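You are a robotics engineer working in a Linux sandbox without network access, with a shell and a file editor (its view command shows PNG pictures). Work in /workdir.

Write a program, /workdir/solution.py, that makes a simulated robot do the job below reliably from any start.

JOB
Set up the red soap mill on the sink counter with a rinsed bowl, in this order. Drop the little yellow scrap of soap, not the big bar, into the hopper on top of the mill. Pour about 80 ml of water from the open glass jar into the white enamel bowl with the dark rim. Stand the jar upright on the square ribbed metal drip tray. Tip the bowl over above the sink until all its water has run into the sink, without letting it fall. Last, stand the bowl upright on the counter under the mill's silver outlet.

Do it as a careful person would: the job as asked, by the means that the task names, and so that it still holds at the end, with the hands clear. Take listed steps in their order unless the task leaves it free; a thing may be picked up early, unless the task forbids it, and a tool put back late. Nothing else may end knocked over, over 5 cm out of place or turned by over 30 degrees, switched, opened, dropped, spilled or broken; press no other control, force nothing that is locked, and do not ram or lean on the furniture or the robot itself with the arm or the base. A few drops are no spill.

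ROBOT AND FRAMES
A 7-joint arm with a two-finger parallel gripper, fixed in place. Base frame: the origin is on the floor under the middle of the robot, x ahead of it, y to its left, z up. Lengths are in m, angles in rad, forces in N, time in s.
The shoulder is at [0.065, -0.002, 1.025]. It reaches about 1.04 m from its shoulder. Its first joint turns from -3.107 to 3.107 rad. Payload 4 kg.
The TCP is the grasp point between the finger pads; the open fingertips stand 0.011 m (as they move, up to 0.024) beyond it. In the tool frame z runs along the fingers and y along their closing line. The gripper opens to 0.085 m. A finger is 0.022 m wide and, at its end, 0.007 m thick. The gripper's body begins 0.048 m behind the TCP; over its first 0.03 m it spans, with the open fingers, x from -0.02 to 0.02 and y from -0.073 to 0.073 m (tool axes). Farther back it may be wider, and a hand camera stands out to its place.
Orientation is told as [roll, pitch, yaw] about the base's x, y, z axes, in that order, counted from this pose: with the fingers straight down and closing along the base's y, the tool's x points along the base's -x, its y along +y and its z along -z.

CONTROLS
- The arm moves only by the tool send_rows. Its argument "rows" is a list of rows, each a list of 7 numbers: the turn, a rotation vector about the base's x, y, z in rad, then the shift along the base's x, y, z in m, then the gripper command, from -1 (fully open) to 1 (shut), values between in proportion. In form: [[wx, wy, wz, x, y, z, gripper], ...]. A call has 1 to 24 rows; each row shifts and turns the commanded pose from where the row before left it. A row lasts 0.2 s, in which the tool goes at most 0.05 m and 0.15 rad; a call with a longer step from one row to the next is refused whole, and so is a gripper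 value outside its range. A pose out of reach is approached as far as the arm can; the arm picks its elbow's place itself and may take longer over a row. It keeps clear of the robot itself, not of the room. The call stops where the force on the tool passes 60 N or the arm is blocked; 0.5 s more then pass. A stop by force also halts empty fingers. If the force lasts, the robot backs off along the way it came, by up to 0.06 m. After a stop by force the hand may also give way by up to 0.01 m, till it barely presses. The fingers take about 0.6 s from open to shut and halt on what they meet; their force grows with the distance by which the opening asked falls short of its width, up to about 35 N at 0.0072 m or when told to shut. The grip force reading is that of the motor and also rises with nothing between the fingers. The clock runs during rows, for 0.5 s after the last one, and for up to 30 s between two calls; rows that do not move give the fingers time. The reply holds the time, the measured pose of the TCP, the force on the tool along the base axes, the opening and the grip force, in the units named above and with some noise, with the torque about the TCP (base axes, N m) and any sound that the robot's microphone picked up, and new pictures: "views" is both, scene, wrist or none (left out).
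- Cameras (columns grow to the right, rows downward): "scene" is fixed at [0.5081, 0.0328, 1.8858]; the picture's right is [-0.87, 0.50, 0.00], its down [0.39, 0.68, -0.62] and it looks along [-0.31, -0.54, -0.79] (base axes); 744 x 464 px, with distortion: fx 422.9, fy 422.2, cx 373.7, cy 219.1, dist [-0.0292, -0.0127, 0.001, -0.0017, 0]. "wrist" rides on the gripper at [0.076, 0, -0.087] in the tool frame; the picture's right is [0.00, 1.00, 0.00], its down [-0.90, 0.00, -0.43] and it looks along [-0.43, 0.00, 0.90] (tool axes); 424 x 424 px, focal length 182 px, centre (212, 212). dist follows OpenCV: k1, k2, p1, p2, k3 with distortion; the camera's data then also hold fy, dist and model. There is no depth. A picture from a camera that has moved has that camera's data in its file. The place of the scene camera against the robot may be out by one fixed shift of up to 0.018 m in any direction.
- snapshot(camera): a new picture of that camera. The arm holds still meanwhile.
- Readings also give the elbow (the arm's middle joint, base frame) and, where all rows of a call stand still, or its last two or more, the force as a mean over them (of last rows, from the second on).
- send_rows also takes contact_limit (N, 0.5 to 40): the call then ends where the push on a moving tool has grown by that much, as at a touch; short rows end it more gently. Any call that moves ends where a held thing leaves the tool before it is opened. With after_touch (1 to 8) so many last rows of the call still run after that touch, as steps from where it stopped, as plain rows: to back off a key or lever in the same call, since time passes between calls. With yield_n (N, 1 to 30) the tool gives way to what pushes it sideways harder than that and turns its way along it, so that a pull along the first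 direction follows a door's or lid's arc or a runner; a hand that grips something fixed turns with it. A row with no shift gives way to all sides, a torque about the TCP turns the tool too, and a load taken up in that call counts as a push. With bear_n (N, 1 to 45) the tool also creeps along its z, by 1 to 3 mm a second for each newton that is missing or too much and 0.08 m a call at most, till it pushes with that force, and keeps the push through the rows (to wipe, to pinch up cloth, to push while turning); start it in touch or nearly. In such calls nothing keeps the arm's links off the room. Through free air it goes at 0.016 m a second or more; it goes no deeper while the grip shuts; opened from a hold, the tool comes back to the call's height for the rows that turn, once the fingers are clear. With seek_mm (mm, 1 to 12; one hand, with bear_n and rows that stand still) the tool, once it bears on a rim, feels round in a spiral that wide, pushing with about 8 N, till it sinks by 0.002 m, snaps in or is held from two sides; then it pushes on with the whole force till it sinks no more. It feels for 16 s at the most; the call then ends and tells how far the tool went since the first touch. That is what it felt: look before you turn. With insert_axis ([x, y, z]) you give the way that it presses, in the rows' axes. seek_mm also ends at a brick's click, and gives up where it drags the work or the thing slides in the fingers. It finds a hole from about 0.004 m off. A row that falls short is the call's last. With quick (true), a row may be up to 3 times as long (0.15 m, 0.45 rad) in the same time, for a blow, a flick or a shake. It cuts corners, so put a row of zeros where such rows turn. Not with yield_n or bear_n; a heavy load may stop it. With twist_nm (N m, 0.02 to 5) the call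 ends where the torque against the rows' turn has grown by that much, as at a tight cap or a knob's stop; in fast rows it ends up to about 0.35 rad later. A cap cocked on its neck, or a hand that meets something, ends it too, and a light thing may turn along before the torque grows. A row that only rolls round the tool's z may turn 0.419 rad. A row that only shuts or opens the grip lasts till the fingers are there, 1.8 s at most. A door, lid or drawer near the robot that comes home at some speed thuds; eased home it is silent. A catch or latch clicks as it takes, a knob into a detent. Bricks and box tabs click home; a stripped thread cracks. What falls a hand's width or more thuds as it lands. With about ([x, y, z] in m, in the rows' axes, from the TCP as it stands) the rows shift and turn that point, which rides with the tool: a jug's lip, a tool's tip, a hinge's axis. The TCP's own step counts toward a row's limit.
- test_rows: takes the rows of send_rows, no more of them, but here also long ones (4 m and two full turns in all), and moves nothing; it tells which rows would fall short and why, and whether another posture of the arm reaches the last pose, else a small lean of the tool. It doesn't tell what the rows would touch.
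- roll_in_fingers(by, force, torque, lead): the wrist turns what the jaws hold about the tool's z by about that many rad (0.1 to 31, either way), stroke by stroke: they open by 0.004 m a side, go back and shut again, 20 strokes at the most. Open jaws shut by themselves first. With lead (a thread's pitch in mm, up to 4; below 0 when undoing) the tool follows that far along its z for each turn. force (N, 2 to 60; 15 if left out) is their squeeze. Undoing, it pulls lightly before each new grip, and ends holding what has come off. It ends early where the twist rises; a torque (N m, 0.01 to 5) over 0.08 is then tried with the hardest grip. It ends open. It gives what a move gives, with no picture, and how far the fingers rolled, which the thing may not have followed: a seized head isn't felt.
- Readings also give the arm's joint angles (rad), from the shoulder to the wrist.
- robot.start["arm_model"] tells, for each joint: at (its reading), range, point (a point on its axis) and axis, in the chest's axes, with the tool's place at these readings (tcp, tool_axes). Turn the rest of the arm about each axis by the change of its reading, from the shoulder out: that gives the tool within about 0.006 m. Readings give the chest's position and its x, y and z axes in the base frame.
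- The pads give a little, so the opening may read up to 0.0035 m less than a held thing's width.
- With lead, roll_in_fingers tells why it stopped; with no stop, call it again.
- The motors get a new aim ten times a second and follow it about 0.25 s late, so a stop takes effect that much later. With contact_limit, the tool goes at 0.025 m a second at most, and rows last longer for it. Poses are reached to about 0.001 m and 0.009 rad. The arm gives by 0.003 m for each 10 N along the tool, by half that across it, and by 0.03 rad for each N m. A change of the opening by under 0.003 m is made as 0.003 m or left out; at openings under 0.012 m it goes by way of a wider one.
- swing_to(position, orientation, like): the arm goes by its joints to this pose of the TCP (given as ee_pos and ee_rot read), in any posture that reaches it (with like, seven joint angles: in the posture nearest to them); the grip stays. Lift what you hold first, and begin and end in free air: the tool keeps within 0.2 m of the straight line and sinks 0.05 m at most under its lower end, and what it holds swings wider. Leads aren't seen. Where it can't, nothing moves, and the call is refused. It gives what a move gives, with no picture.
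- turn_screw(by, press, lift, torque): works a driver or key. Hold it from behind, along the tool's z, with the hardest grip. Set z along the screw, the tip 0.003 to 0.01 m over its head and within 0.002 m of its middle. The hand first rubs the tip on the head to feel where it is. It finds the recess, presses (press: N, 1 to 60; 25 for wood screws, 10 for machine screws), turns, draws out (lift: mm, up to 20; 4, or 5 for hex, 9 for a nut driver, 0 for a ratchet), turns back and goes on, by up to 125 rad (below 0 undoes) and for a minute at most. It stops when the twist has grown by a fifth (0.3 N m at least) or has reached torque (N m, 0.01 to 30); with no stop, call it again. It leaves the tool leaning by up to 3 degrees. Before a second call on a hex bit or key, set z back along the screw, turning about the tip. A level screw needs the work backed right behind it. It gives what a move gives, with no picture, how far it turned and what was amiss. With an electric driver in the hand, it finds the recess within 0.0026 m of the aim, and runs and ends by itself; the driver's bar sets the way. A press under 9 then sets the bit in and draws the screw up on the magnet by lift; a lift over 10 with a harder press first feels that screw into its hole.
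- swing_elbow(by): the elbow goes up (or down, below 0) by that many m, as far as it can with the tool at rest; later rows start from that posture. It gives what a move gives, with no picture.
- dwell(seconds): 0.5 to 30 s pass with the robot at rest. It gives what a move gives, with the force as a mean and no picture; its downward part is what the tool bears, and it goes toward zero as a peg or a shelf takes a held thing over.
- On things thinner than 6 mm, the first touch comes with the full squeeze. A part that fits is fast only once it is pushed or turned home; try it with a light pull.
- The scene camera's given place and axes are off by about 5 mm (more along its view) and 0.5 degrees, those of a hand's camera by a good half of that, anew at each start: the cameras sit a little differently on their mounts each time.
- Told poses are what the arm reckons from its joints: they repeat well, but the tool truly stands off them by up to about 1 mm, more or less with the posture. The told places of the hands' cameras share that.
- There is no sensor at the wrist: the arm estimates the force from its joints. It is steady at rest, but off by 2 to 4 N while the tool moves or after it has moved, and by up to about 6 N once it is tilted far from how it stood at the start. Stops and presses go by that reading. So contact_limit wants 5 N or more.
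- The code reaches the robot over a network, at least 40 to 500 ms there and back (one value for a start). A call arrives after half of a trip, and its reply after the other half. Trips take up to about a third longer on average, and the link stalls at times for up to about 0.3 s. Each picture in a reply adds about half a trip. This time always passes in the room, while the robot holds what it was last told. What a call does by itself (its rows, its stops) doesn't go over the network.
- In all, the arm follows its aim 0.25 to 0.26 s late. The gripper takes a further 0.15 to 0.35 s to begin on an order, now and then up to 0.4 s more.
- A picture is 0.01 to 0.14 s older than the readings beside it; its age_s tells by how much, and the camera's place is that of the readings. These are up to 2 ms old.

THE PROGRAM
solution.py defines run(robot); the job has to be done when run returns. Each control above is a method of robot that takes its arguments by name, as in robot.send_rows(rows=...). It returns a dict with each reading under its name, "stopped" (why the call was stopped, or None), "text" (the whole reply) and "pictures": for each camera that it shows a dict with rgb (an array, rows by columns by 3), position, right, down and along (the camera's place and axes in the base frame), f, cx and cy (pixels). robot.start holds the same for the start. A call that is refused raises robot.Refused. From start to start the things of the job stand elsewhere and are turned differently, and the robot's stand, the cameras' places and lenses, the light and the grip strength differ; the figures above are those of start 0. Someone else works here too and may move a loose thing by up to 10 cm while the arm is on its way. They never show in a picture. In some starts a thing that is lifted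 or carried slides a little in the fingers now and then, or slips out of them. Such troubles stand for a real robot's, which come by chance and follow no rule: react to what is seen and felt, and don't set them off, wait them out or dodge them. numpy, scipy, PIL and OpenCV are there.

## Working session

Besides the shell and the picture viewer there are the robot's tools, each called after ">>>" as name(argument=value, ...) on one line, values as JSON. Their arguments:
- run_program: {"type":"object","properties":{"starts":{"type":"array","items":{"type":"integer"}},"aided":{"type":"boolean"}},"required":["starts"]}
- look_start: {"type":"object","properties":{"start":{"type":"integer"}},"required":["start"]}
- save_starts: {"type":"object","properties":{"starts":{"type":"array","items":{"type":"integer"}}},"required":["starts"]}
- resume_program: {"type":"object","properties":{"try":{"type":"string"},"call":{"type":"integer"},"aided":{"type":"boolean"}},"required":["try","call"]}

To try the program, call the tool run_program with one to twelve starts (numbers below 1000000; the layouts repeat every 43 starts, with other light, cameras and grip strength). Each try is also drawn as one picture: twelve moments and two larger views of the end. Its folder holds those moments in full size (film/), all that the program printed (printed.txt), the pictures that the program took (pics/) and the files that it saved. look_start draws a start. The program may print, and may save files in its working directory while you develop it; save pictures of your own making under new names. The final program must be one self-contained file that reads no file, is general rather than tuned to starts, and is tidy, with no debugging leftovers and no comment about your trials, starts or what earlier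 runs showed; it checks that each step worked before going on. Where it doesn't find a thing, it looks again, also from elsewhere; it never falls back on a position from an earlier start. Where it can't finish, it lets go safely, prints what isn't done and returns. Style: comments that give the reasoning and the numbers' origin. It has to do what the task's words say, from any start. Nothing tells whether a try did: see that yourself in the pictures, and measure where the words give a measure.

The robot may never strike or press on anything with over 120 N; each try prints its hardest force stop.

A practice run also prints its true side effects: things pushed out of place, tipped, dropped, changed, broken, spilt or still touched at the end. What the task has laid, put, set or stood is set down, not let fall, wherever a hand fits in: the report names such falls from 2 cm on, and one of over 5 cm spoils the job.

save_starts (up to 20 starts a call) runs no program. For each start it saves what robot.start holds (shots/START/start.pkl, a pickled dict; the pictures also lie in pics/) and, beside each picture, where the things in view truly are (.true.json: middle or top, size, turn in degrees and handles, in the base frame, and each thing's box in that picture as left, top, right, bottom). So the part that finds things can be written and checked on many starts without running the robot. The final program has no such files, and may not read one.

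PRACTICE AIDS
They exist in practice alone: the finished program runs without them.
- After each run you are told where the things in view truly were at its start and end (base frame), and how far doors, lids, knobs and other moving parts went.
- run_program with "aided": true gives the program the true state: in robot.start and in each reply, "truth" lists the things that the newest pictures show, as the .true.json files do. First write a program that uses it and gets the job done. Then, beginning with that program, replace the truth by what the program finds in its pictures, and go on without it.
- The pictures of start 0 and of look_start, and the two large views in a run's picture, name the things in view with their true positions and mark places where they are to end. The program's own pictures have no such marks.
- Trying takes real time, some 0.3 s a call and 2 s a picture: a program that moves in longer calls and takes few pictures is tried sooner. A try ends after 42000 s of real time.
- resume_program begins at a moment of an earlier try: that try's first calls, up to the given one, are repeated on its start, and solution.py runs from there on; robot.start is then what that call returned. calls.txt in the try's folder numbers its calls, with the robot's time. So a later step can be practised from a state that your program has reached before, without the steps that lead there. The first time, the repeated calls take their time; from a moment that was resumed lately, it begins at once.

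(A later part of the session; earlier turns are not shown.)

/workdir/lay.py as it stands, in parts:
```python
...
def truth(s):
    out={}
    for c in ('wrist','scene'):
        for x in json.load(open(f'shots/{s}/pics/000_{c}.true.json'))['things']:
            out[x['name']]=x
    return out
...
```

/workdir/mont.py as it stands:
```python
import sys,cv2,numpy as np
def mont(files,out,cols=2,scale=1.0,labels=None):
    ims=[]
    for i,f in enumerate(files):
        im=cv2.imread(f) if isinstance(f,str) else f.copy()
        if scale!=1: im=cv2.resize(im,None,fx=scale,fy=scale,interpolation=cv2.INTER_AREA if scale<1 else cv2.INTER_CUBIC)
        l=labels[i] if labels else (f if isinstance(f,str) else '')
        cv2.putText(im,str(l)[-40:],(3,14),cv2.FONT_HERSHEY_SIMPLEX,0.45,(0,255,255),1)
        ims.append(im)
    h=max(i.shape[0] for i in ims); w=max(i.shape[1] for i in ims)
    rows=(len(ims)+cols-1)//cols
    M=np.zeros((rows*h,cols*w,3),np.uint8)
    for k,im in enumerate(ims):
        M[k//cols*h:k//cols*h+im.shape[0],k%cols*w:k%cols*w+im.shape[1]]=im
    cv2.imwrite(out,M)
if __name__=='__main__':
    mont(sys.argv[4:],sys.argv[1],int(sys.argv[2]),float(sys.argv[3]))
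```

```bash
cd /workdir; cat > lib.py <<'E'
"""Development helpers (not part of the final program)."""
import numpy as np, pickle, json, cv2
from scipy.spatial.transform import Rotation as Rot
R0=np.diag([-1.,1,-1])
def Rof(r): return Rot.from_euler('xyz',r['ee_rot']).as_matrix()@R0
def eul(R): return Rot.from_matrix(R@R0.T).as_euler('xyz').tolist()
def rv(v): return Rot.from_rotvec(v).as_matrix()
def unit(v): v=np.asarray(v,float); return v/np.linalg.norm(v)
def toolR(az,pitch,roll=0):
    """z points along azimuth az, pitch below the horizon; camera (x) up/outward"""
    z=np.array([np.cos(az)*np.cos(pitch),np.sin(az)*np.cos(pitch),-np.sin(pitch)])
    x=np.array([np.cos(az)*np.sin(pitch),np.sin(az)*np.sin(pitch),np.cos(pitch)])
    return np.array([x,np.cross(z,x),z]).T@rv([0,0,roll])
CAMP=np.array([0.0763,0,-0.0868]); CAMT=np.arcsin(0.4304)
def look(cam,target,roll=0,az=None):
    d=unit(np.array(target)-cam)
    if az is None: az=np.arctan2(d[1],d[0])
    pitch=np.arctan2(-d[2],d[0]*np.cos(az)+d[1]*np.sin(az))
    R=toolR(az,pitch-CAMT)
    R=rv(d*roll)@R
    return np.array(cam)-R@CAMP,R
class Arm:
    def __init__(s,start):
        m=start['arm_model']; s.at=np.array(m['at']); s.lo,s.hi=np.array(m['range']).T
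        s.ax=np.array([unit(a) for a in m['axis']]); s.pt=np.array(m['point'])+start['chest position']
        s.tcp=np.array(m['tcp'])+start['chest position']; s.R=np.array(m['tool_axes']).T
        s.R=Rot.from_matrix(s.R).as_matrix()
    def fk(s,q):
        R=np.eye(3);t=np.zeros(3);P=[];A=[]
        for i in range(7):
            P.append(R@s.pt[i]+t);A.append(R@s.ax[i])
            Ri=cv2.Rodrigues(s.ax[i]*(q[i]-s.at[i]))[0]
            t=t+R@(s.pt[i]-Ri@s.pt[i]);R=R@Ri
        return R@s.tcp+t,R@s.R,np.array(P),np.array(A)
    def ik(s,p,R,q,n=60,lim=True):
        q=np.array(q,float)
        for k in range(n):
            pp,RR,P,A=s.fk(q)
            e=np.r_[p-pp,cv2.Rodrigues(R@RR.T)[0].ravel()]
            if np.abs(e).max()<1e-4: return q
            J=np.vstack([np.cross(A,pp-P).T,A.T])
            dq=J.T@np.linalg.solve(J@J.T+1e-4*np.eye(6),e)
            q+=dq*min(1,0.3/np.abs(dq).max())
            if lim: q=np.clip(q,s.lo+0.02,s.hi-0.02)
        return None
def T(r): return {x['name']:x for x in r['truth']}
def frame(t):
    h=t['soap mill hopper']; a=np.radians(h['yaw'])
    o=np.array(h['top'],float); o[2]=0
    return o,rv([0,0,a]),a
class Bot:
    def __init__(s,robot):
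        s.robot=robot; s.r=robot.start; s.arm=Arm(robot.start); s.g=-1; s.log=[]
        s.p=np.array(s.r['ee_pos']); s.R=Rof(s.r); s.n=0
    def took(s,r):
        s.r=r; s.q=np.array(r['joint angles']); return r
    def sync(s): s.p=np.array(s.r['ee_pos']); s.R=Rof(s.r)
    def move(s,p=None,R=None,g=None,v=0.04,w=0.12,**kw):
        p=s.p if p is None else np.array(p,float); R=s.R if R is None else R
        if g is not None: s.g=g
        dp=p-s.p; dw=Rot.from_matrix(R@s.R.T).as_rotvec()
        n=max(1,int(np.ceil(max(np.linalg.norm(dp)/v,np.linalg.norm(dw)/w))))
        row=list(dw/n)+list(dp/n)+[s.g]
        while n>0:
            q0=s.r['joint angles']
            r=s.took(s.robot.send_rows(rows=[row]*min(n,24),**kw)); 
            s.log.append((q0,row,min(n,24),r['joint angles'])); n-=24
            if r['stopped']: print('stopped',r['stopped']); s.sync(); return r
        s.p,s.R=p,R
        e=np.linalg.norm(p-r['ee_pos']); a=Rot.from_matrix(R@Rof(r).T).magnitude()
        if e>0.004 or a>0.02: print('short',e,a,r['joint angles']); s.sync()
        return r
    def swing(s,p,R,like=None):
        kw={} if like is None else dict(like=list(map(float,like)))
        r=s.took(s.robot.swing_to(position=list(map(float,p)),orientation=eul(R),**kw)); s.sync(); return r
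    def snap(s,name,cam='wrist'):
        r=s.robot.snapshot(camera=cam); d=dict(r['pictures'][cam]); d['truth']=r.get('truth'); d['ee_pos']=s.r['ee_pos']; d['ee_rot']=s.r['ee_rot'];d['width']=s.r['width']
        pickle.dump(d,open(name+'.pkl','wb')); cv2.imwrite(name+'.png',d['rgb'][...,::-1]); return d
def proj(c,P):
    P=np.asarray(P,float)-c['position']; z=P@c['along']; x=P@c['right']/z; y=P@c['down']/z
    if 'dist' in c:
        k1,k2,p1,p2,k3=c['dist']; r2=np.minimum(x*x+y*y,3); k=1+k1*r2+k2*r2**2+k3*r2**3
        x,y=x*k+2*p1*x*y+p2*(r2+2*x*x),y*k+p1*(r2+2*y*y)+2*p2*x*y
    return np.stack([c['cx']+c['f']*x,c['cy']+c.get('fy',c['f'])*y],-1)
def ray(c,uv):
    uv=np.asarray(uv,float); K=np.array([[c['f'],0,c['cx']],[0,c.get('fy',c['f']),c['cy']],[0,0,1]])
    xy=cv2.undistortPoints(uv.reshape(-1,1,2),K,np.array(c.get('dist',np.zeros(5)),float)).reshape(uv.shape)
    return xy[...,:1]*c['right']+xy[...,1:]*c['down']+c['along']
def onz(c,uv,z):
    d=ray(c,uv); return c['position']+d*((z-c['position'][2])/d[...,2:])
E
cat > solution.py <<'E'
import sys; sys.path.insert(0,'/workdir')
from lib import *
def run(robot):
    b=Bot(robot); t=T(robot.start); o,F,yaw=frame(t); W=lambda *p:o+F@np.array(p,float)
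    b.move(b.p*[1,1,0]+[0,0,1.2])
    az=yaw+np.pi/2
    p,R=look(W(-0.3,-0.1,1.38),W(-0.3,0.05,0.91))
    q=b.arm.ik(p,R,[np.arctan2(p[1],p[0]),0.2,0,1.5,0,1.0,0]); print(q)
    r=b.swing(p,R,q); print(r['text'])
    b.snap('a0'); b.snap('s0','scene')
    def L(name,c,tg,**k):
        p,R=look(c,tg,**k); b.move(p,R); print(name,b.r['joint angles'],b.r['force']); b.snap(name)
    L('a1',W(-0.3,-0.05,1.38),W(-0.3,0.4,1.2))
    L('a2',W(-0.55,-0.05,1.38),W(-0.6,0.4,1.0))
    L('a3',W(-0.1,-0.1,1.36),W(-0.05,0.0,0.91))
    L('a4',W(0.0,-0.06,1.28),W(0.0,0.0,1.086))
    j=np.array(t['glass jar']['centre']); u=unit(j*[1,1,0])
    L('a5',j+[0,0,0.27]-0.03*u,j)
    L('a6',j+[0,0,0.22]-0.12*u,j)
    c=np.array(t['enamel bowl']['centre']); u=unit(c*[1,1,0])
    L('a7',c+[0,0,0.33]-0.1*u,c)
    L('a8',c+[0,0,0.2]-0.05*u,c)
    c=np.array(t['drip tray']['top']); u=unit(c*[1,1,0])
    L('a9',c+[0,0,0.25]-0.2*u,c)
    L('a10',W(-0.25,0.03,1.13),W(0,0,1.0))
    b.snap('s1','scene')
    pickle.dump(b.log,open('log.pkl','wb'))
E
```

```text
(no output)
```

>>> run_program(starts=[9], aided=true)

```text
start 9: the program ran to its end; ended at 36 s after 25 calls; force stops 0; side effects: none; picture: runs/005_start9/film.png
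truly, at the start (base frame, m): soap end middle [0.601, -0.172, 0.916], turned -22.0 degrees; soap mill hopper top [0.53, -0.45, 1.086], turned -90.0 degrees; glass jar middle [0.418, -0.458, 0.996], turned -137.0 degrees; enamel bowl middle [0.461, -0.173, 0.94], turned -50.0 degrees; drip tray top [0.726, -0.21, 0.911], turned -180.0 degrees; sink bowl middle [0.696, 0.27, 0.752], turned -90.0 degrees; mill catch spot top [0.53, -0.362, 0.91], turned -180.0 degrees
truly, at the end (base frame, m): soap end middle [0.601, -0.172, 0.916], turned -22.0 degrees; soap mill hopper top [0.53, -0.45, 1.086], turned -90.0 degrees; glass jar middle [0.418, -0.458, 0.996], turned -137.0 degrees; enamel bowl middle [0.461, -0.173, 0.94], turned -50.0 degrees; sink bowl middle [0.696, 0.27, 0.752], turned -90.0 degrees; mill catch spot top [0.53, -0.362, 0.91], turned -180.0 degrees; soap mill crank middle [0.53, -0.467, 1.045], turned to -0.0 degrees (shut 0.0, open 360.0); soap mill pusher middle [0.67, -0.42, 0.951], turned -90.0 degrees; ribbed drip tray middle [0.726, -0.21, 0.916], turned -180.0 degrees; top wash counter drawer middle [0.627, -0.459, 0.787], slid to 0.0 (shut 0.0, open 0.475); iron water filter tap middle [0.83, -0.241, 1.229], turned to 0.0 degrees (shut 0.0, open 90.0); conditioner dispenser plunger middle [0.835, -0.46, 1.178], slid to -0.0 (shut 0.0, open 0.022); dosing cup middle [0.546, -0.69, 0.948], turned -90.0 degrees; laundry soap bar middle [0.896, -0.08, 0.927], turned -90.0 degrees
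truly, parts that move: soap mill crank turns from 0 (shut) to 360 (open) degrees: -0 at the start, -0 to -0 on the way, -0 at the end; iron water filter tap turns from 0 (shut) to 90 (open) degrees: 0 at the start, 0 to 0 on the way, 0 at the end; conditioner dispenser plunger slides from 0 (shut) to 22 (open) mm: -0 at the start, -0 to -0 on the way, -0 at the end; tap spout turns from 0 (shut) to 60 (open) degrees: 0 at the start, 0 to 0 on the way, 0 at the end; top wash counter drawer slides from 0 (shut) to 475 (open) mm: 0 at the start, 0 to 0 on the way, 0 at the end; detergent dispenser plunger slides from 0 (shut) to 22 (open) mm: -0 at the start, -0 to -0 on the way, -0 at the end
[-0.50311153 -0.22260759  0.17433841  1.61661177 -0.44957664  1.16094776
  0.74125671]
t: 11.0
ee_pos: [0.4338, -0.1502, 1.2651]
ee_rot: [-0.002, 0.751, 3.137]
force: [-2.3, 0.6, -0.5]
ft_torque: [-0.18, -0.69, -0.37]
width: 0.0852
grasp_force: 0.0
joint angles: [-0.508, -0.22, 0.171, 1.609, -0.447, 1.168, 0.735]
elbow: [-0.0219, 0.0388, 1.436]
chest position: [0.0001, -0.0001, 1.0248]
chest axes: [[1.0, 0.0, 0.0], [0.0, 1.0, 0.0], [0.0, 0.0, 1.0]]
a1 [-0.061, -0.072, 0.552, 2.157, -2.229, 0.817, 2.424] [-3.5, -1.0, 0.8]
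a2 [-0.276, -0.284, -0.456, 2.044, -2.611, -0.045, 2.484] [-1.9, -0.7, -0.1]
a3 [1.114, -0.634, 1.115, 1.447, -2.339, -1.278, 2.843] [-0.4, 0.4, 0.2]
short 0.034600297437412796 0.11766873642296867 [1.665, -1.311, 0.539, 1.314, -1.543, -1.89, 3.063]
a4 [1.665, -1.311, 0.539, 1.314, -1.543, -1.89, 3.063] [-1.3, -1.7, -0.8]
a5 [1.407, -1.014, 0.949, 1.552, -1.735, -1.758, 2.299] [0.0, -0.5, -1.3]
a6 [1.199, -1.152, 0.836, 2.208, -1.445, -1.564, 1.89] [-1.5, -0.5, -0.2]
a7 [1.358, -0.862, 0.471, 2.103, -2.068, -1.587, 1.937] [-1.3, -0.5, -0.5]
a8 [1.506, -0.953, 0.866, 2.37, -1.789, -1.37, 1.744] [-1.2, 0.5, -1.0]
a9 [1.799, -1.094, 1.258, 2.342, -0.986, -1.297, 1.567] [-3.0, 0.8, 0.0]
a10 [2.798, -0.958, 2.539, 1.576, -1.393, -2.014, 0.693] [-0.5, -1.9, 0.8]
```

```bash
cd /workdir; python3 mont.py v/a.png 4 1 runs/005_start9/a{0,1,2,3,4,5,6,7,8,9,10}.png;  python3 mont.py v/b.png 2 1 runs/005_start9/s{0,1}.png
```

```text
(no output)
```

View /workdir/v/a.png

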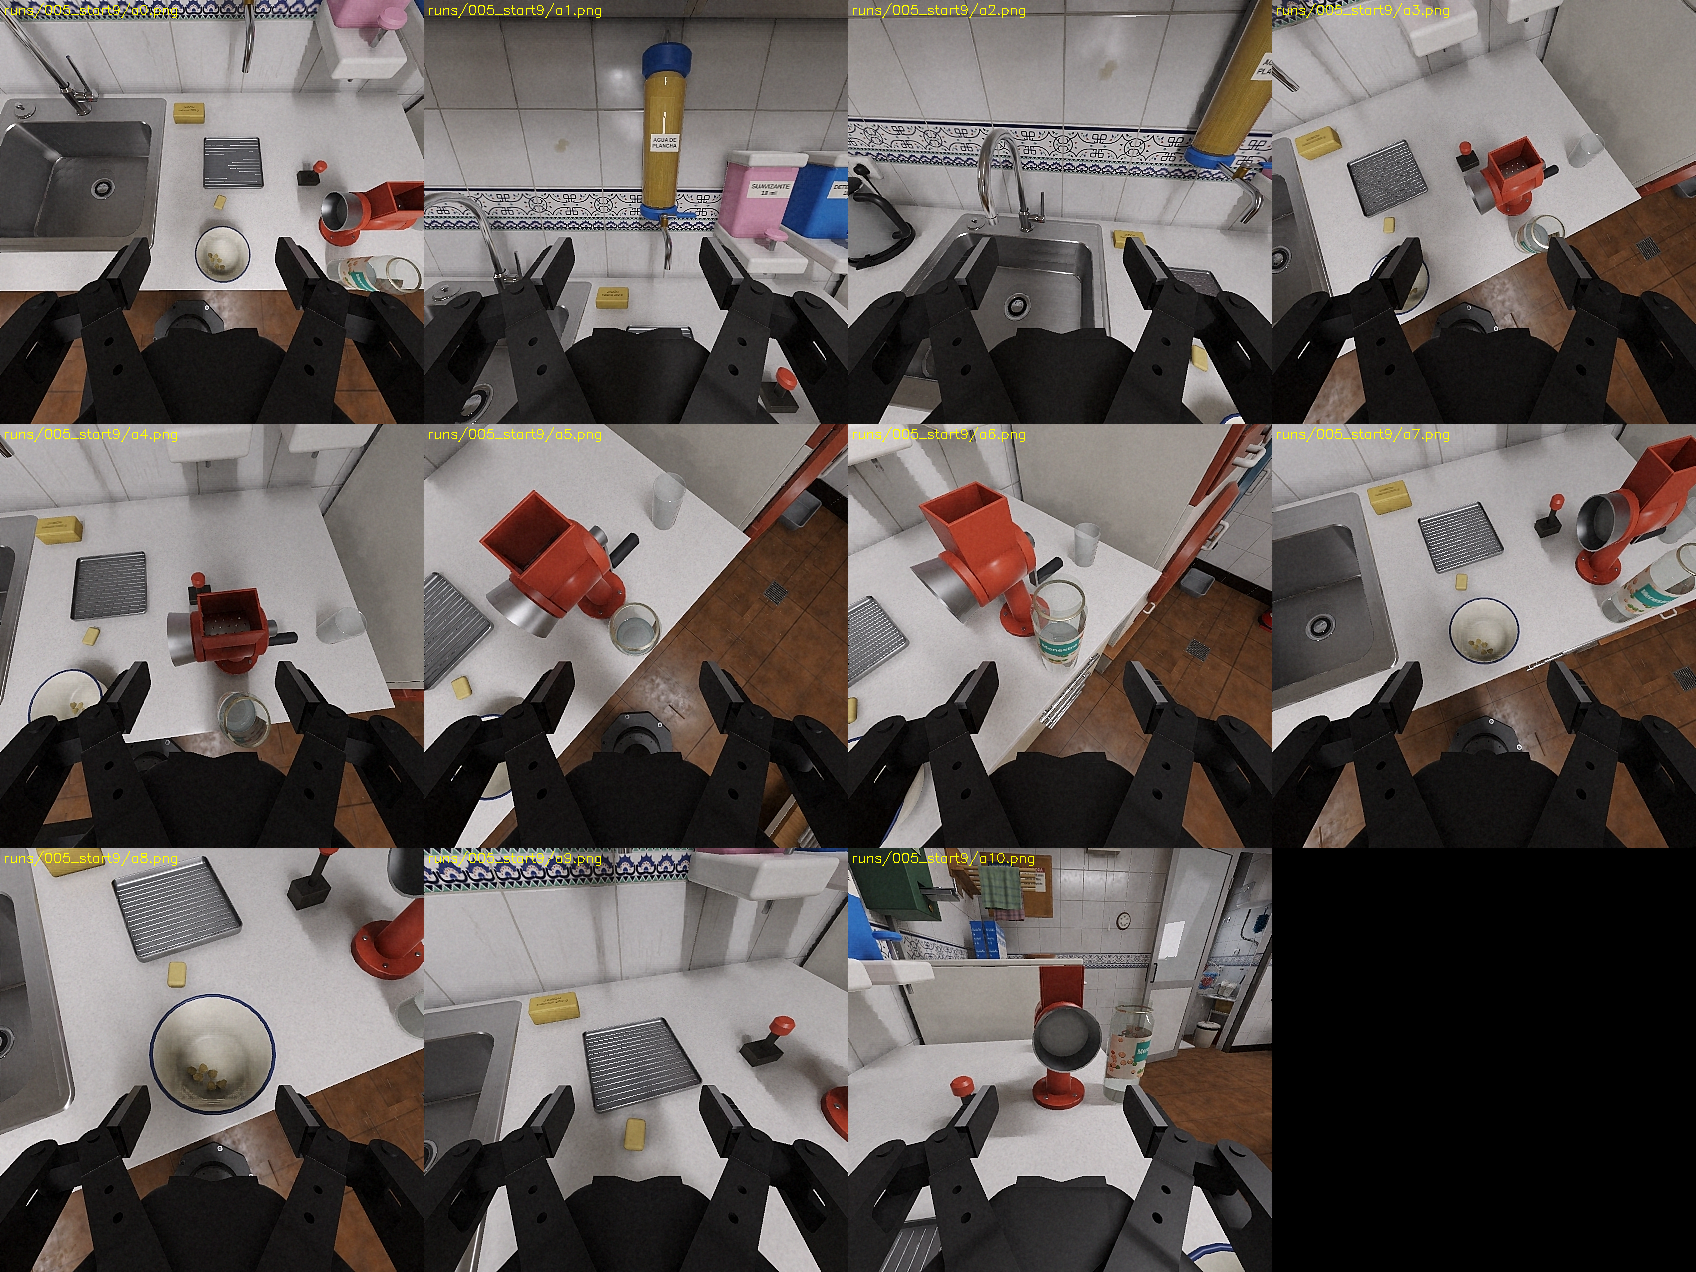

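View /workdir/v/b.png

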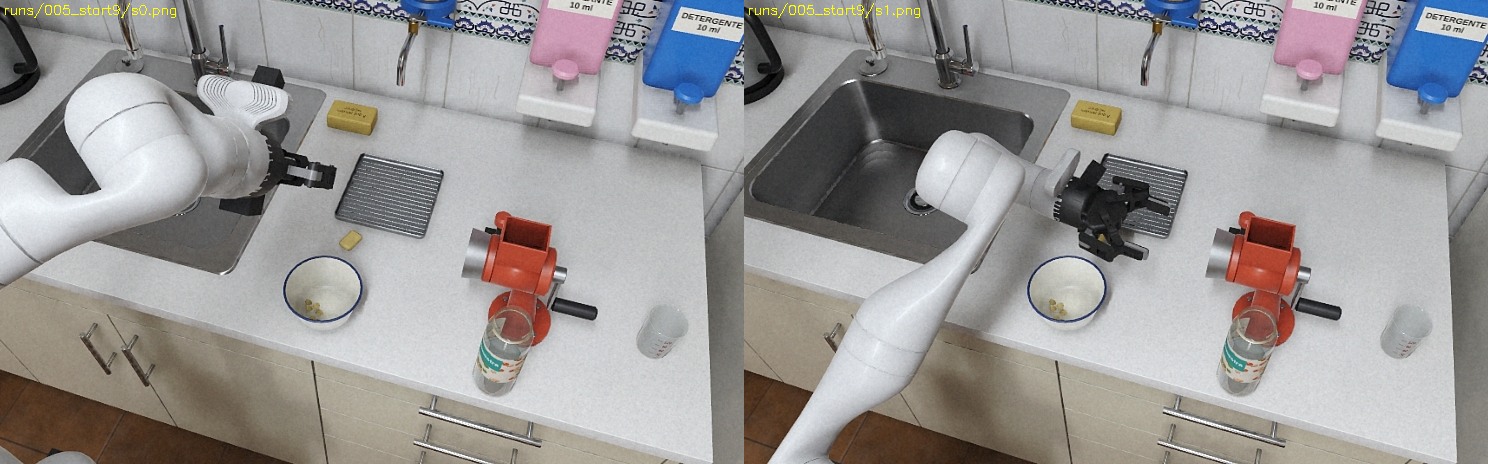

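```bash
cd /workdir; python3 - <<'E'
import cv2
from mont import mont
def crop(f,x,y,w,h,s): return cv2.resize(cv2.imread(f)[y:y+h,x:x+w],None,fx=s,fy=s,interpolation=cv2.INTER_CUBIC)
d='runs/005_start9/'
mont([crop(d+'a5.png',165,160,100,100,4.5),crop(d+'a6.png',160,145,110,110,4),crop(d+'a10.png',225,150,112,112,4),crop(d+'a8.png',140,135,150,150,3),
crop('shots/1/pics/000_scene.png',380,190,112,112,4),crop('shots/12/pics/000_scene.png',360,210,112,112,4),crop('shots/10/pics/000_scene.png',380,232,112,112,4),crop('shots/5/pics/000_scene.png',365,290,112,112,4)],'v/a.png',4)
E
python3 - <<'E'
import sys; sys.path.insert(0,'/workdir')
from lib import *
np.set_printoptions(precision=2,suppress=True,linewidth=150)
st=pickle.load(open('/workdir/shots/9/start.pkl','rb')); A=Arm(st)
for q0,row,n,q1 in pickle.load(open('/workdir/runs/005_start9/log.pkl','rb')):
    q=np.array(q0); p,R,_,_=A.fk(q)
    for k in range(n*4):
        p=p+np.array(row[3:6])/4; R=rv(np.array(row[:3])/4)@R
        qq=A.ik(p,R,q,lim=False)
        if qq is not None:q=qq
    print(n,np.array(q0),np.array(q1),q-q1)
E
```

```text
2 [-1.93 -0.61 -1.14  1.57 -0.56  1.81 -2.42] [-1.98 -0.54 -1.14  1.33 -0.54  2.   -2.48] [-0.    0.   -0.01  0.    0.   -0.   -0.  ]
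8 [-0.51 -0.22  0.17  1.61 -0.45  1.17  0.73] [-0.06 -0.07  0.55  2.16 -2.23  0.82  2.42] [-0.11  0.   -0.1  -0.01  0.   -0.   -0.02]
7 [-0.06 -0.07  0.55  2.16 -2.23  0.82  2.42] [-0.28 -0.28 -0.46  2.04 -2.61 -0.04  2.48] [ 0.01  0.    0.01 -0.   -0.11  0.    0.11]
12 [-0.28 -0.28 -0.46  2.04 -2.61 -0.04  2.48] [ 1.11 -0.63  1.11  1.45 -2.34 -1.28  2.84] [-0.33  0.39  0.29  0.01 -0.7   0.24  0.52]
4 [ 1.11 -0.63  1.11  1.45 -2.34 -1.28  2.84] [ 1.67 -1.31  0.54  1.31 -1.54 -1.89  3.06] [-0.28  0.27  0.69 -0.12 -0.71  0.55  0.42]
7 [ 1.67 -1.31  0.54  1.31 -1.54 -1.89  3.06] [ 1.41 -1.01  0.95  1.55 -1.74 -1.76  2.3 ] [ 0.21 -0.18 -0.26 -0.01  0.26 -0.34 -0.01]
4 [ 1.41 -1.01  0.95  1.55 -1.74 -1.76  2.3 ] [ 1.2  -1.15  0.84  2.21 -1.45 -1.56  1.89] [ 0.   -0.01 -0.01 -0.    0.   -0.01  0.01]
7 [ 1.2  -1.15  0.84  2.21 -1.45 -1.56  1.89] [ 1.36 -0.86  0.47  2.1  -2.07 -1.59  1.94] [ 0.    0.    0.01  0.    0.    0.   -0.  ]
4 [ 1.36 -0.86  0.47  2.1  -2.07 -1.59  1.94] [ 1.51 -0.95  0.87  2.37 -1.79 -1.37  1.74] [-0. -0. -0. -0. -0. -0.  0.]
5 [ 1.51 -0.95  0.87  2.37 -1.79 -1.37  1.74] [ 1.8  -1.09  1.26  2.34 -0.99 -1.3   1.57] [ 0.   -0.    0.01  0.    0.01 -0.01 -0.01]
13 [ 1.8  -1.09  1.26  2.34 -0.99 -1.3   1.57] [ 2.8  -0.96  2.54  1.58 -1.39 -2.01  0.69] [-0.21 -0.23 -0.51  0.01  0.4  -0.38  0.17]
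```

View /workdir/v/a.png

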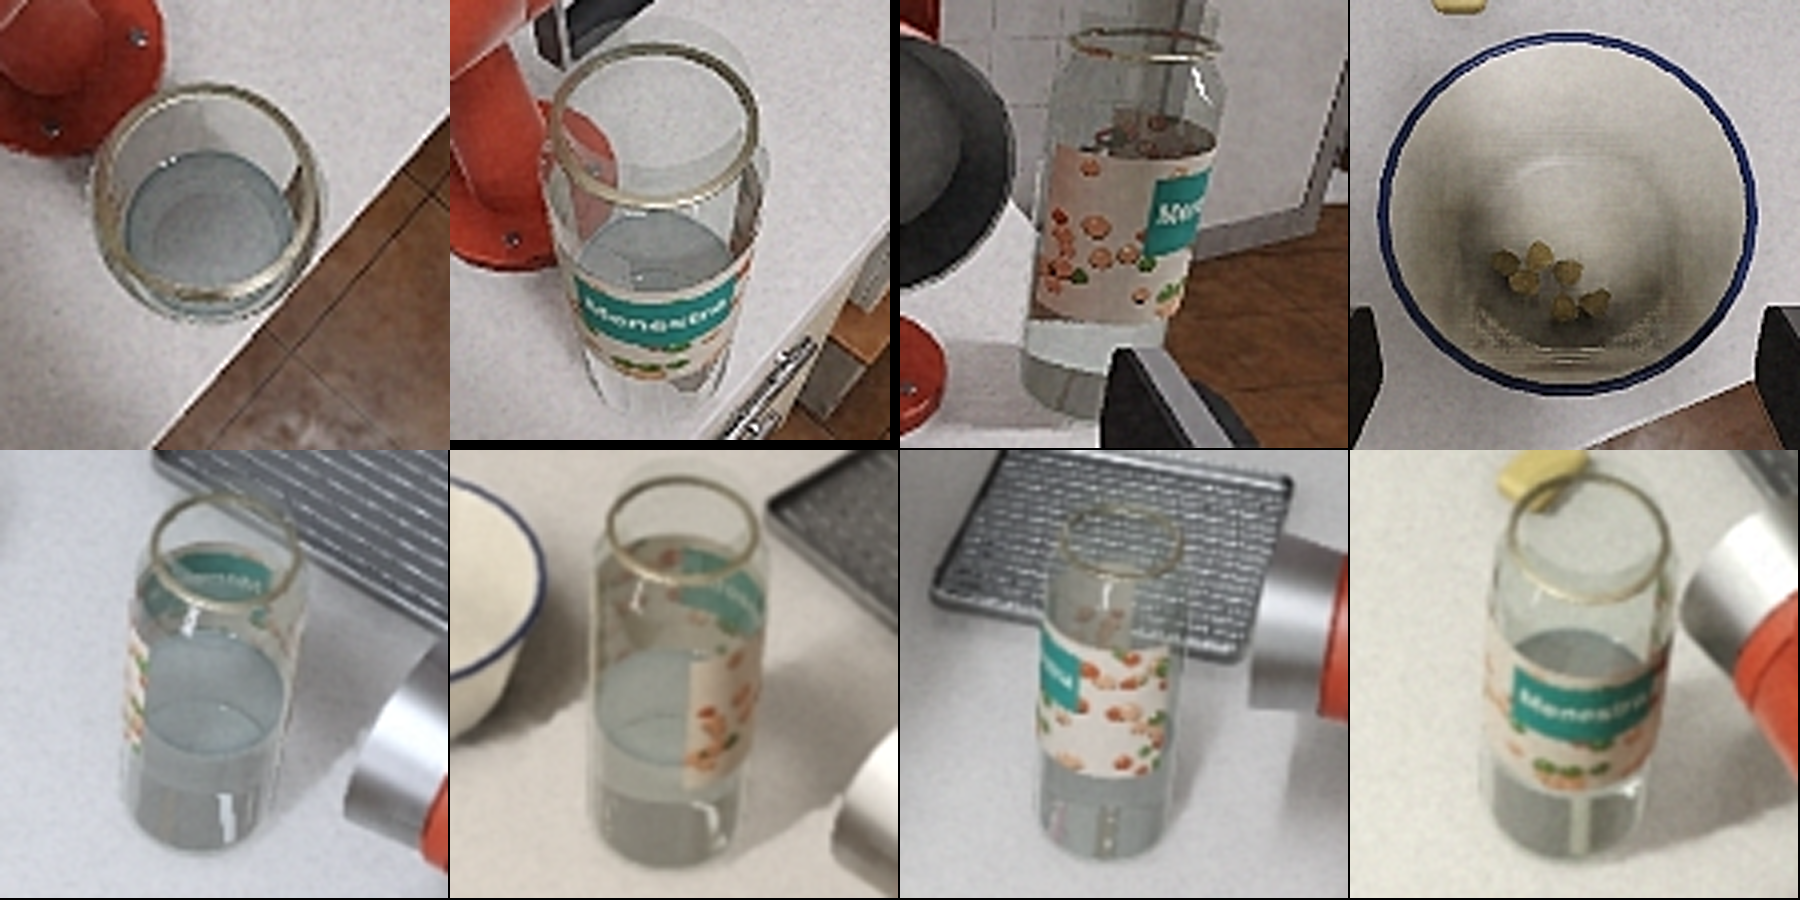

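```bash
cd /workdir; cat > rect.py <<'E'
from lib import *
def rect(c,o,F,axis,val,ra,rb,res=0.001,step=0.05):
    """picture projected on the plane axis=val of frame (o,F); ra: range of the horizontal coordinate, rb: of the vertical"""
    a=np.arange(ra[0],ra[1],res); b=np.arange(rb[1],rb[0],-res); A,B=np.meshgrid(a,b); V=np.full_like(A,val)
    P={'z':(A,B,V),'y':(A,V,B),'x':(V,A,B)}[axis]; P=np.stack(P,-1)@F.T+o
    uv=(proj(c,P)-0.5).astype(np.float32)
    im=cv2.remap(c['rgb'][...,::-1],uv[...,0],uv[...,1],cv2.INTER_CUBIC); im[(P-c['position'])@c['along']<0]=0
    im=np.ascontiguousarray(im)
    if step:
        g=im.copy()
        for x in np.arange(np.ceil(ra[0]/step-1e-6),ra[1]/step)*step:
            i=int(round((x-ra[0])/res)); cv2.line(g,(i,0),(i,im.shape[0]),(0,255,0),1)
        for y in np.arange(np.ceil(rb[0]/step-1e-6),rb[1]/step)*step:
            i=int(round((rb[1]-y)/res)); cv2.line(g,(0,i),(im.shape[1],i),(0,255,0),1)
        im=cv2.addWeighted(im,0.75,g,0.25,0)
        for x in np.arange(np.ceil(ra[0]/step-1e-6),ra[1]/step)*step:
            i=int(round((x-ra[0])/res)); cv2.putText(im,'%d'%round(x*100),(i+1,im.shape[0]-3),0,0.36,(255,0,255),1)
        for y in np.arange(np.ceil(rb[0]/step-1e-6),rb[1]/step)*step:
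            i=int(round((rb[1]-y)/res)); cv2.putText(im,'%d'%round(y*100),(0,i-1),0,0.36,(255,0,255),1)
    return im
def load(f): return pickle.load(open(f,'rb'))
def sframe(s):
    import lay; t=lay.truth(s); o,F,_=lay.frame(t); return o,F,t
E
cat > solution.py <<'E'
import sys; sys.path.insert(0,'/workdir')
from lib import *
def best(b,p,R):
    out=[]
    for d1,q3 in ((0,0),(-.5,.5),(.5,-.5),(-1,1),(1,-1)):
        for q6 in (1,-1):
            q=b.arm.ik(p,R,[np.arctan2(p[1],p[0])+d1,0.4,q3,1.7,0,q6*0.7,0])
            if q is not None:
                el=b.arm.fk(q)[2][3]; out.append((-el[2]*3+0.1*np.abs(q-b.q).sum()+(abs(q[6])>2.6)+(abs(q[4])>2.6),q))
    return min(out,key=lambda x:x[0])[1] if out else None
def run(robot):
    b=Bot(robot); t=T(robot.start); o,F,yaw=frame(t); W=lambda *p:o+F@np.array(p,float)
    b.move(b.p*[1,1,0]+[0,0,1.2])
    def L(name,c,tg,swing=True,**k):
        p,R=look(c,tg,**k)
        try:
            if swing: b.swing(p,R,best(b,p,R))
            else: b.move(p,R)
        except Exception as e: print(name,e); return
        print(name,b.r['joint angles']); b.snap(name); b.snap('s'+name,'scene')
    L('a0',W(-0.45,-0.05,1.42),W(-0.45,0.05,0.91))
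    L('a1',W(-0.72,-0.02,1.42),W(-0.72,0.15,0.91))
    L('a2',W(-0.53,0.05,1.3),W(-0.24,0.3,1.15))
    L('a3',W(-0.48,0.17,1.22),W(-0.24,0.3,1.12),False)
    L('a4',W(-0.42,0.02,1.3),W(-0.3,0.3,1.15),False)
    L('a5',W(-0.45,0.1,1.3),W(-0.72,0.3,1.15),False)
    L('a6',W(-0.3,-0.1,1.35),W(0,0.3,1.2))
    L('a7',W(0.0,-0.12,1.33),W(0.1,0.3,1.2))
    L('a8',W(-0.02,-0.2,1.25),W(-0.02,0,1.05))
    L('a9',W(-0.02,-0.19,1.03),W(-0.02,0,1.0),False)
    L('a10',W(-0.02,-0.23,1.03),W(-0.02,0,1.0),False)
    j=np.array(t['glass jar']['centre']); 
    L('a11',j+F@[0,-0.17,0.05],j+[0,0,0.03],False)
    j=np.array(t['enamel bowl']['centre']); 
    L('a12',j+F@[0,-0.22,0.04],j+[0,0,0.02],False)
    pickle.dump(b.log,open('log.pkl','wb'))
E
```

```text
(no output)
```

>>> run_program(starts=[15], aided=true)

```text
start 15: the program ran to its end; ended at 58 s after 40 calls; force stops 1, the hardest at 72 N; side effects: none; picture: runs/006_start15/film.png
truly, at the start (base frame, m): soap end middle [0.546, -0.267, 0.916], turned 55.0 degrees; soap mill hopper top [0.53, -0.5, 1.086], turned -90.0 degrees; glass jar middle [0.433, -0.364, 0.996], turned 87.0 degrees; enamel bowl middle [0.612, -0.152, 0.94], turned 175.0 degrees; drip tray top [0.76, -0.315, 0.911], turned -180.0 degrees; sink bowl middle [0.696, 0.22, 0.752], turned -90.0 degrees; mill catch spot top [0.53, -0.412, 0.91], turned -180.0 degrees
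truly, at the end (base frame, m): soap end middle [0.546, -0.267, 0.916], turned 55.0 degrees; soap mill hopper top [0.53, -0.5, 1.086], turned -90.0 degrees; glass jar middle [0.46, -0.344, 0.997], turned 43.0 degrees; enamel bowl middle [0.612, -0.152, 0.94], turned 175.0 degrees; drip tray top [0.76, -0.315, 0.911], turned -180.0 degrees; sink bowl middle [0.696, 0.22, 0.752], turned -90.0 degrees; mill catch spot top [0.53, -0.412, 0.91], turned -180.0 degrees; soap mill crank middle [0.53, -0.517, 1.045], turned to -0.0 degrees (shut 0.0, open 360.0); ribbed drip tray middle [0.76, -0.315, 0.916], turned -180.0 degrees; soap mill pusher middle [0.67, -0.47, 0.951], turned -90.0 degrees; top wash counter drawer middle [0.627, -0.509, 0.787], slid to 0.0 (shut 0.0, open 0.475)
truly, parts that move: iron water filter tap turns from 0 (shut) to 90 (open) degrees: 0 at the start, 0 to 0 on the way, 0 at the end; tap spout turns from 0 (shut) to 60 (open) degrees: 0 at the start, 0 to 0 on the way, 0 at the end; tap lever turns from 0 (shut) to 40 (open) degrees: -0 at the start, -0 to -0 on the way, -0 at the end; conditioner dispenser plunger slides from 0 (shut) to 22 (open) mm: -0 at the start, -0 to -0 on the way, -0 at the end; soap mill crank turns from 0 (shut) to 360 (open) degrees: -0 at the start, -0 to -0 on the way, -0 at the end; detergent dispenser plunger slides from 0 (shut) to 22 (open) mm: -0 at the start, -0 to -0 on the way, -0 at the end; top wash counter drawer slides from 0 (shut) to 475 (open) mm: 0 at the start, 0 to 0 on the way, 0 at the end; second wash counter drawer slides from 0 (shut) to 475 (open) mm: 0 at the start, 0 to 0 on the way, 0 at the end
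a0 [-0.51, -0.147, -0.218, 1.347, -0.202, 1.319, 0.271]
a1 [0.489, 0.063, -0.274, 1.244, 0.539, 1.269, -0.766]
a2 [0.438, 0.445, -0.049, 1.794, 1.78, 1.45, -2.255]
a3 [0.326, 0.833, 0.045, 1.379, 1.749, 1.454, -2.243]
a4 [0.031, 0.136, 0.01, 2.199, 2.564, 0.843, -2.738]
a5 [-1.127, 1.025, -1.401, 1.524, 2.374, -0.639, -1.332]
a6 [-1.772, -0.124, -1.253, 2.307, -0.182, -0.846, 0.019]
a7 [-1.405, 0.539, -0.223, 1.613, 1.169, -1.124, -0.826]
a8 [-1.63, 0.51, -0.197, 1.538, 1.916, -1.281, -1.168]
a9 [-1.644, 1.229, -0.405, 1.632, 1.536, -1.468, -0.279]
a10 [-1.707, 1.223, -0.38, 1.651, 1.588, -1.525, -0.293]
a11 [-1.798, 1.148, -0.363, 2.07, 1.639, -1.559, 0.024]
stopped stopped in row 7: the force on the tool passed its limit at 72 N (the readings are from after the stop); the commanded pose is now the measured one
a12 [-1.576, 1.368, -0.426, 2.381, 1.424, -1.477, 0.654]
```

```bash
cd /workdir; python3 - <<'E'
from rect import *
from mont import mont
o,F,t=sframe(15); d='runs/006_start15/'
L=lambda n:load(d+n+'.pkl')
mont([d+'a%d.png'%i for i in (2,3,5,6,7,9,11,12)],'v/a.png',4)
a=rect(L('a0'),o,F,'z',0.91,(-1.0,0.35),(-0.2,0.5),0.001)
b=rect(L('a1'),o,F,'z',0.91,(-1.2,0.15),(-0.2,0.5),0.001)
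cv2.imwrite('v/b.png',np.vstack([a[:, :],b]))
E
```

```text
(no output)
```

View /workdir/v/a.png

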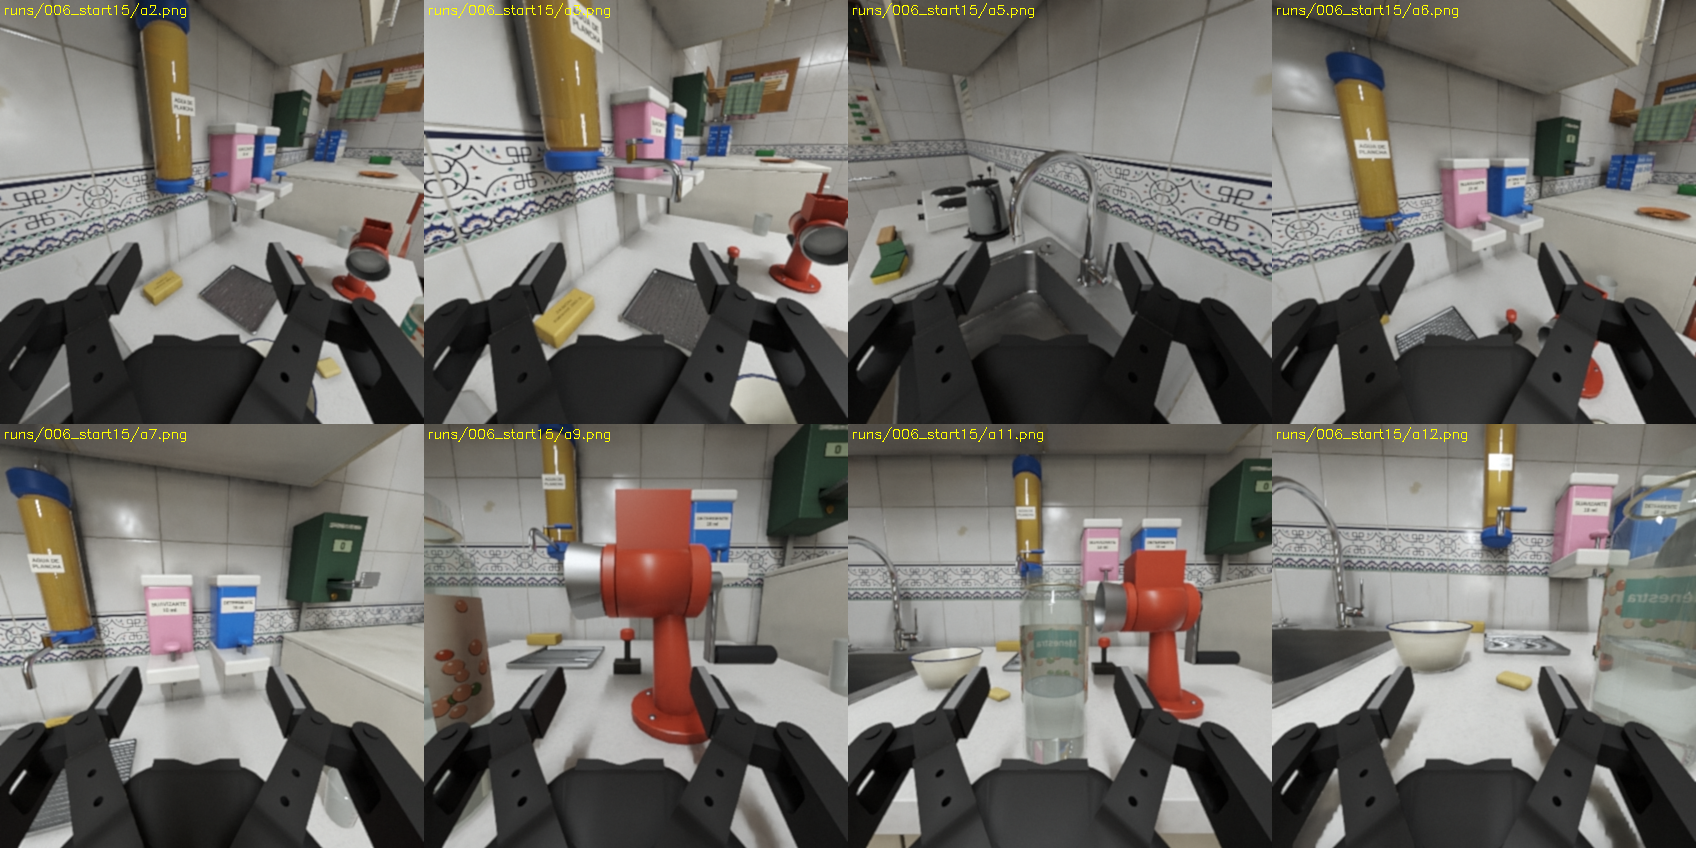

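View /workdir/v/b.png

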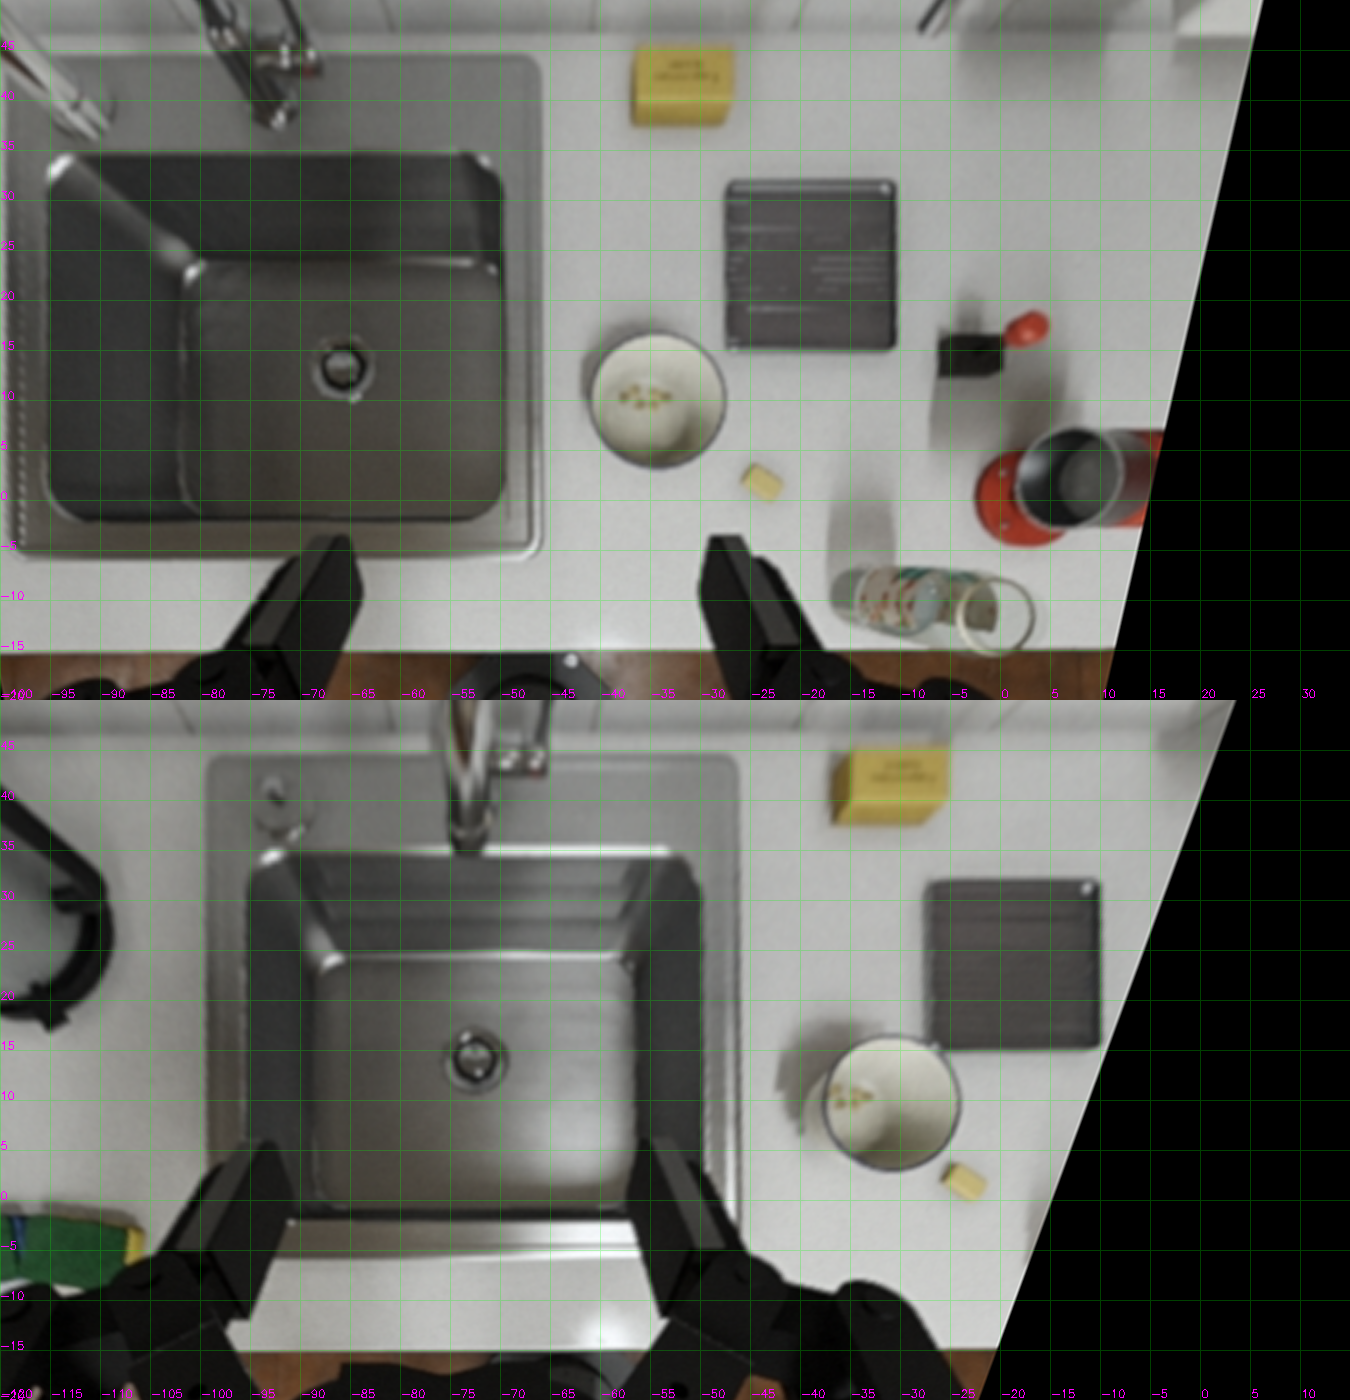

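```bash
cd /workdir; python3 - <<'E'
from rect import *
from mont import mont
o,F,t=sframe(15); d='runs/006_start15/'
L=lambda n:load(d+n+'.pkl')
ims=[rect(L('a3'),o,F,'x',-0.24,(0.15,0.5),(1.05,1.4),0.0007,0.025),
rect(L('a5'),o,F,'x',-0.72,(0.12,0.52),(0.9,1.3),0.0008),
rect(L('a10'),o,F,'y',0.0,(-0.11,0.14),(0.88,1.13),0.0005,0.02),
rect(L('a7'),o,F,'y',0.3,(-0.3,0.45),(0.95,1.7),0.0015),
rect(L('a11'),o,F,'y',-0.097,(-0.236,-0.036),(0.9,1.1),0.0004,0.01),
rect(L('a12'),o,F,'y',0.082,(-0.448,-0.248),(0.85,1.05),0.0004,0.01)]
mont(ims,'v/a.png',3)
E
```

```text
(no output)
```

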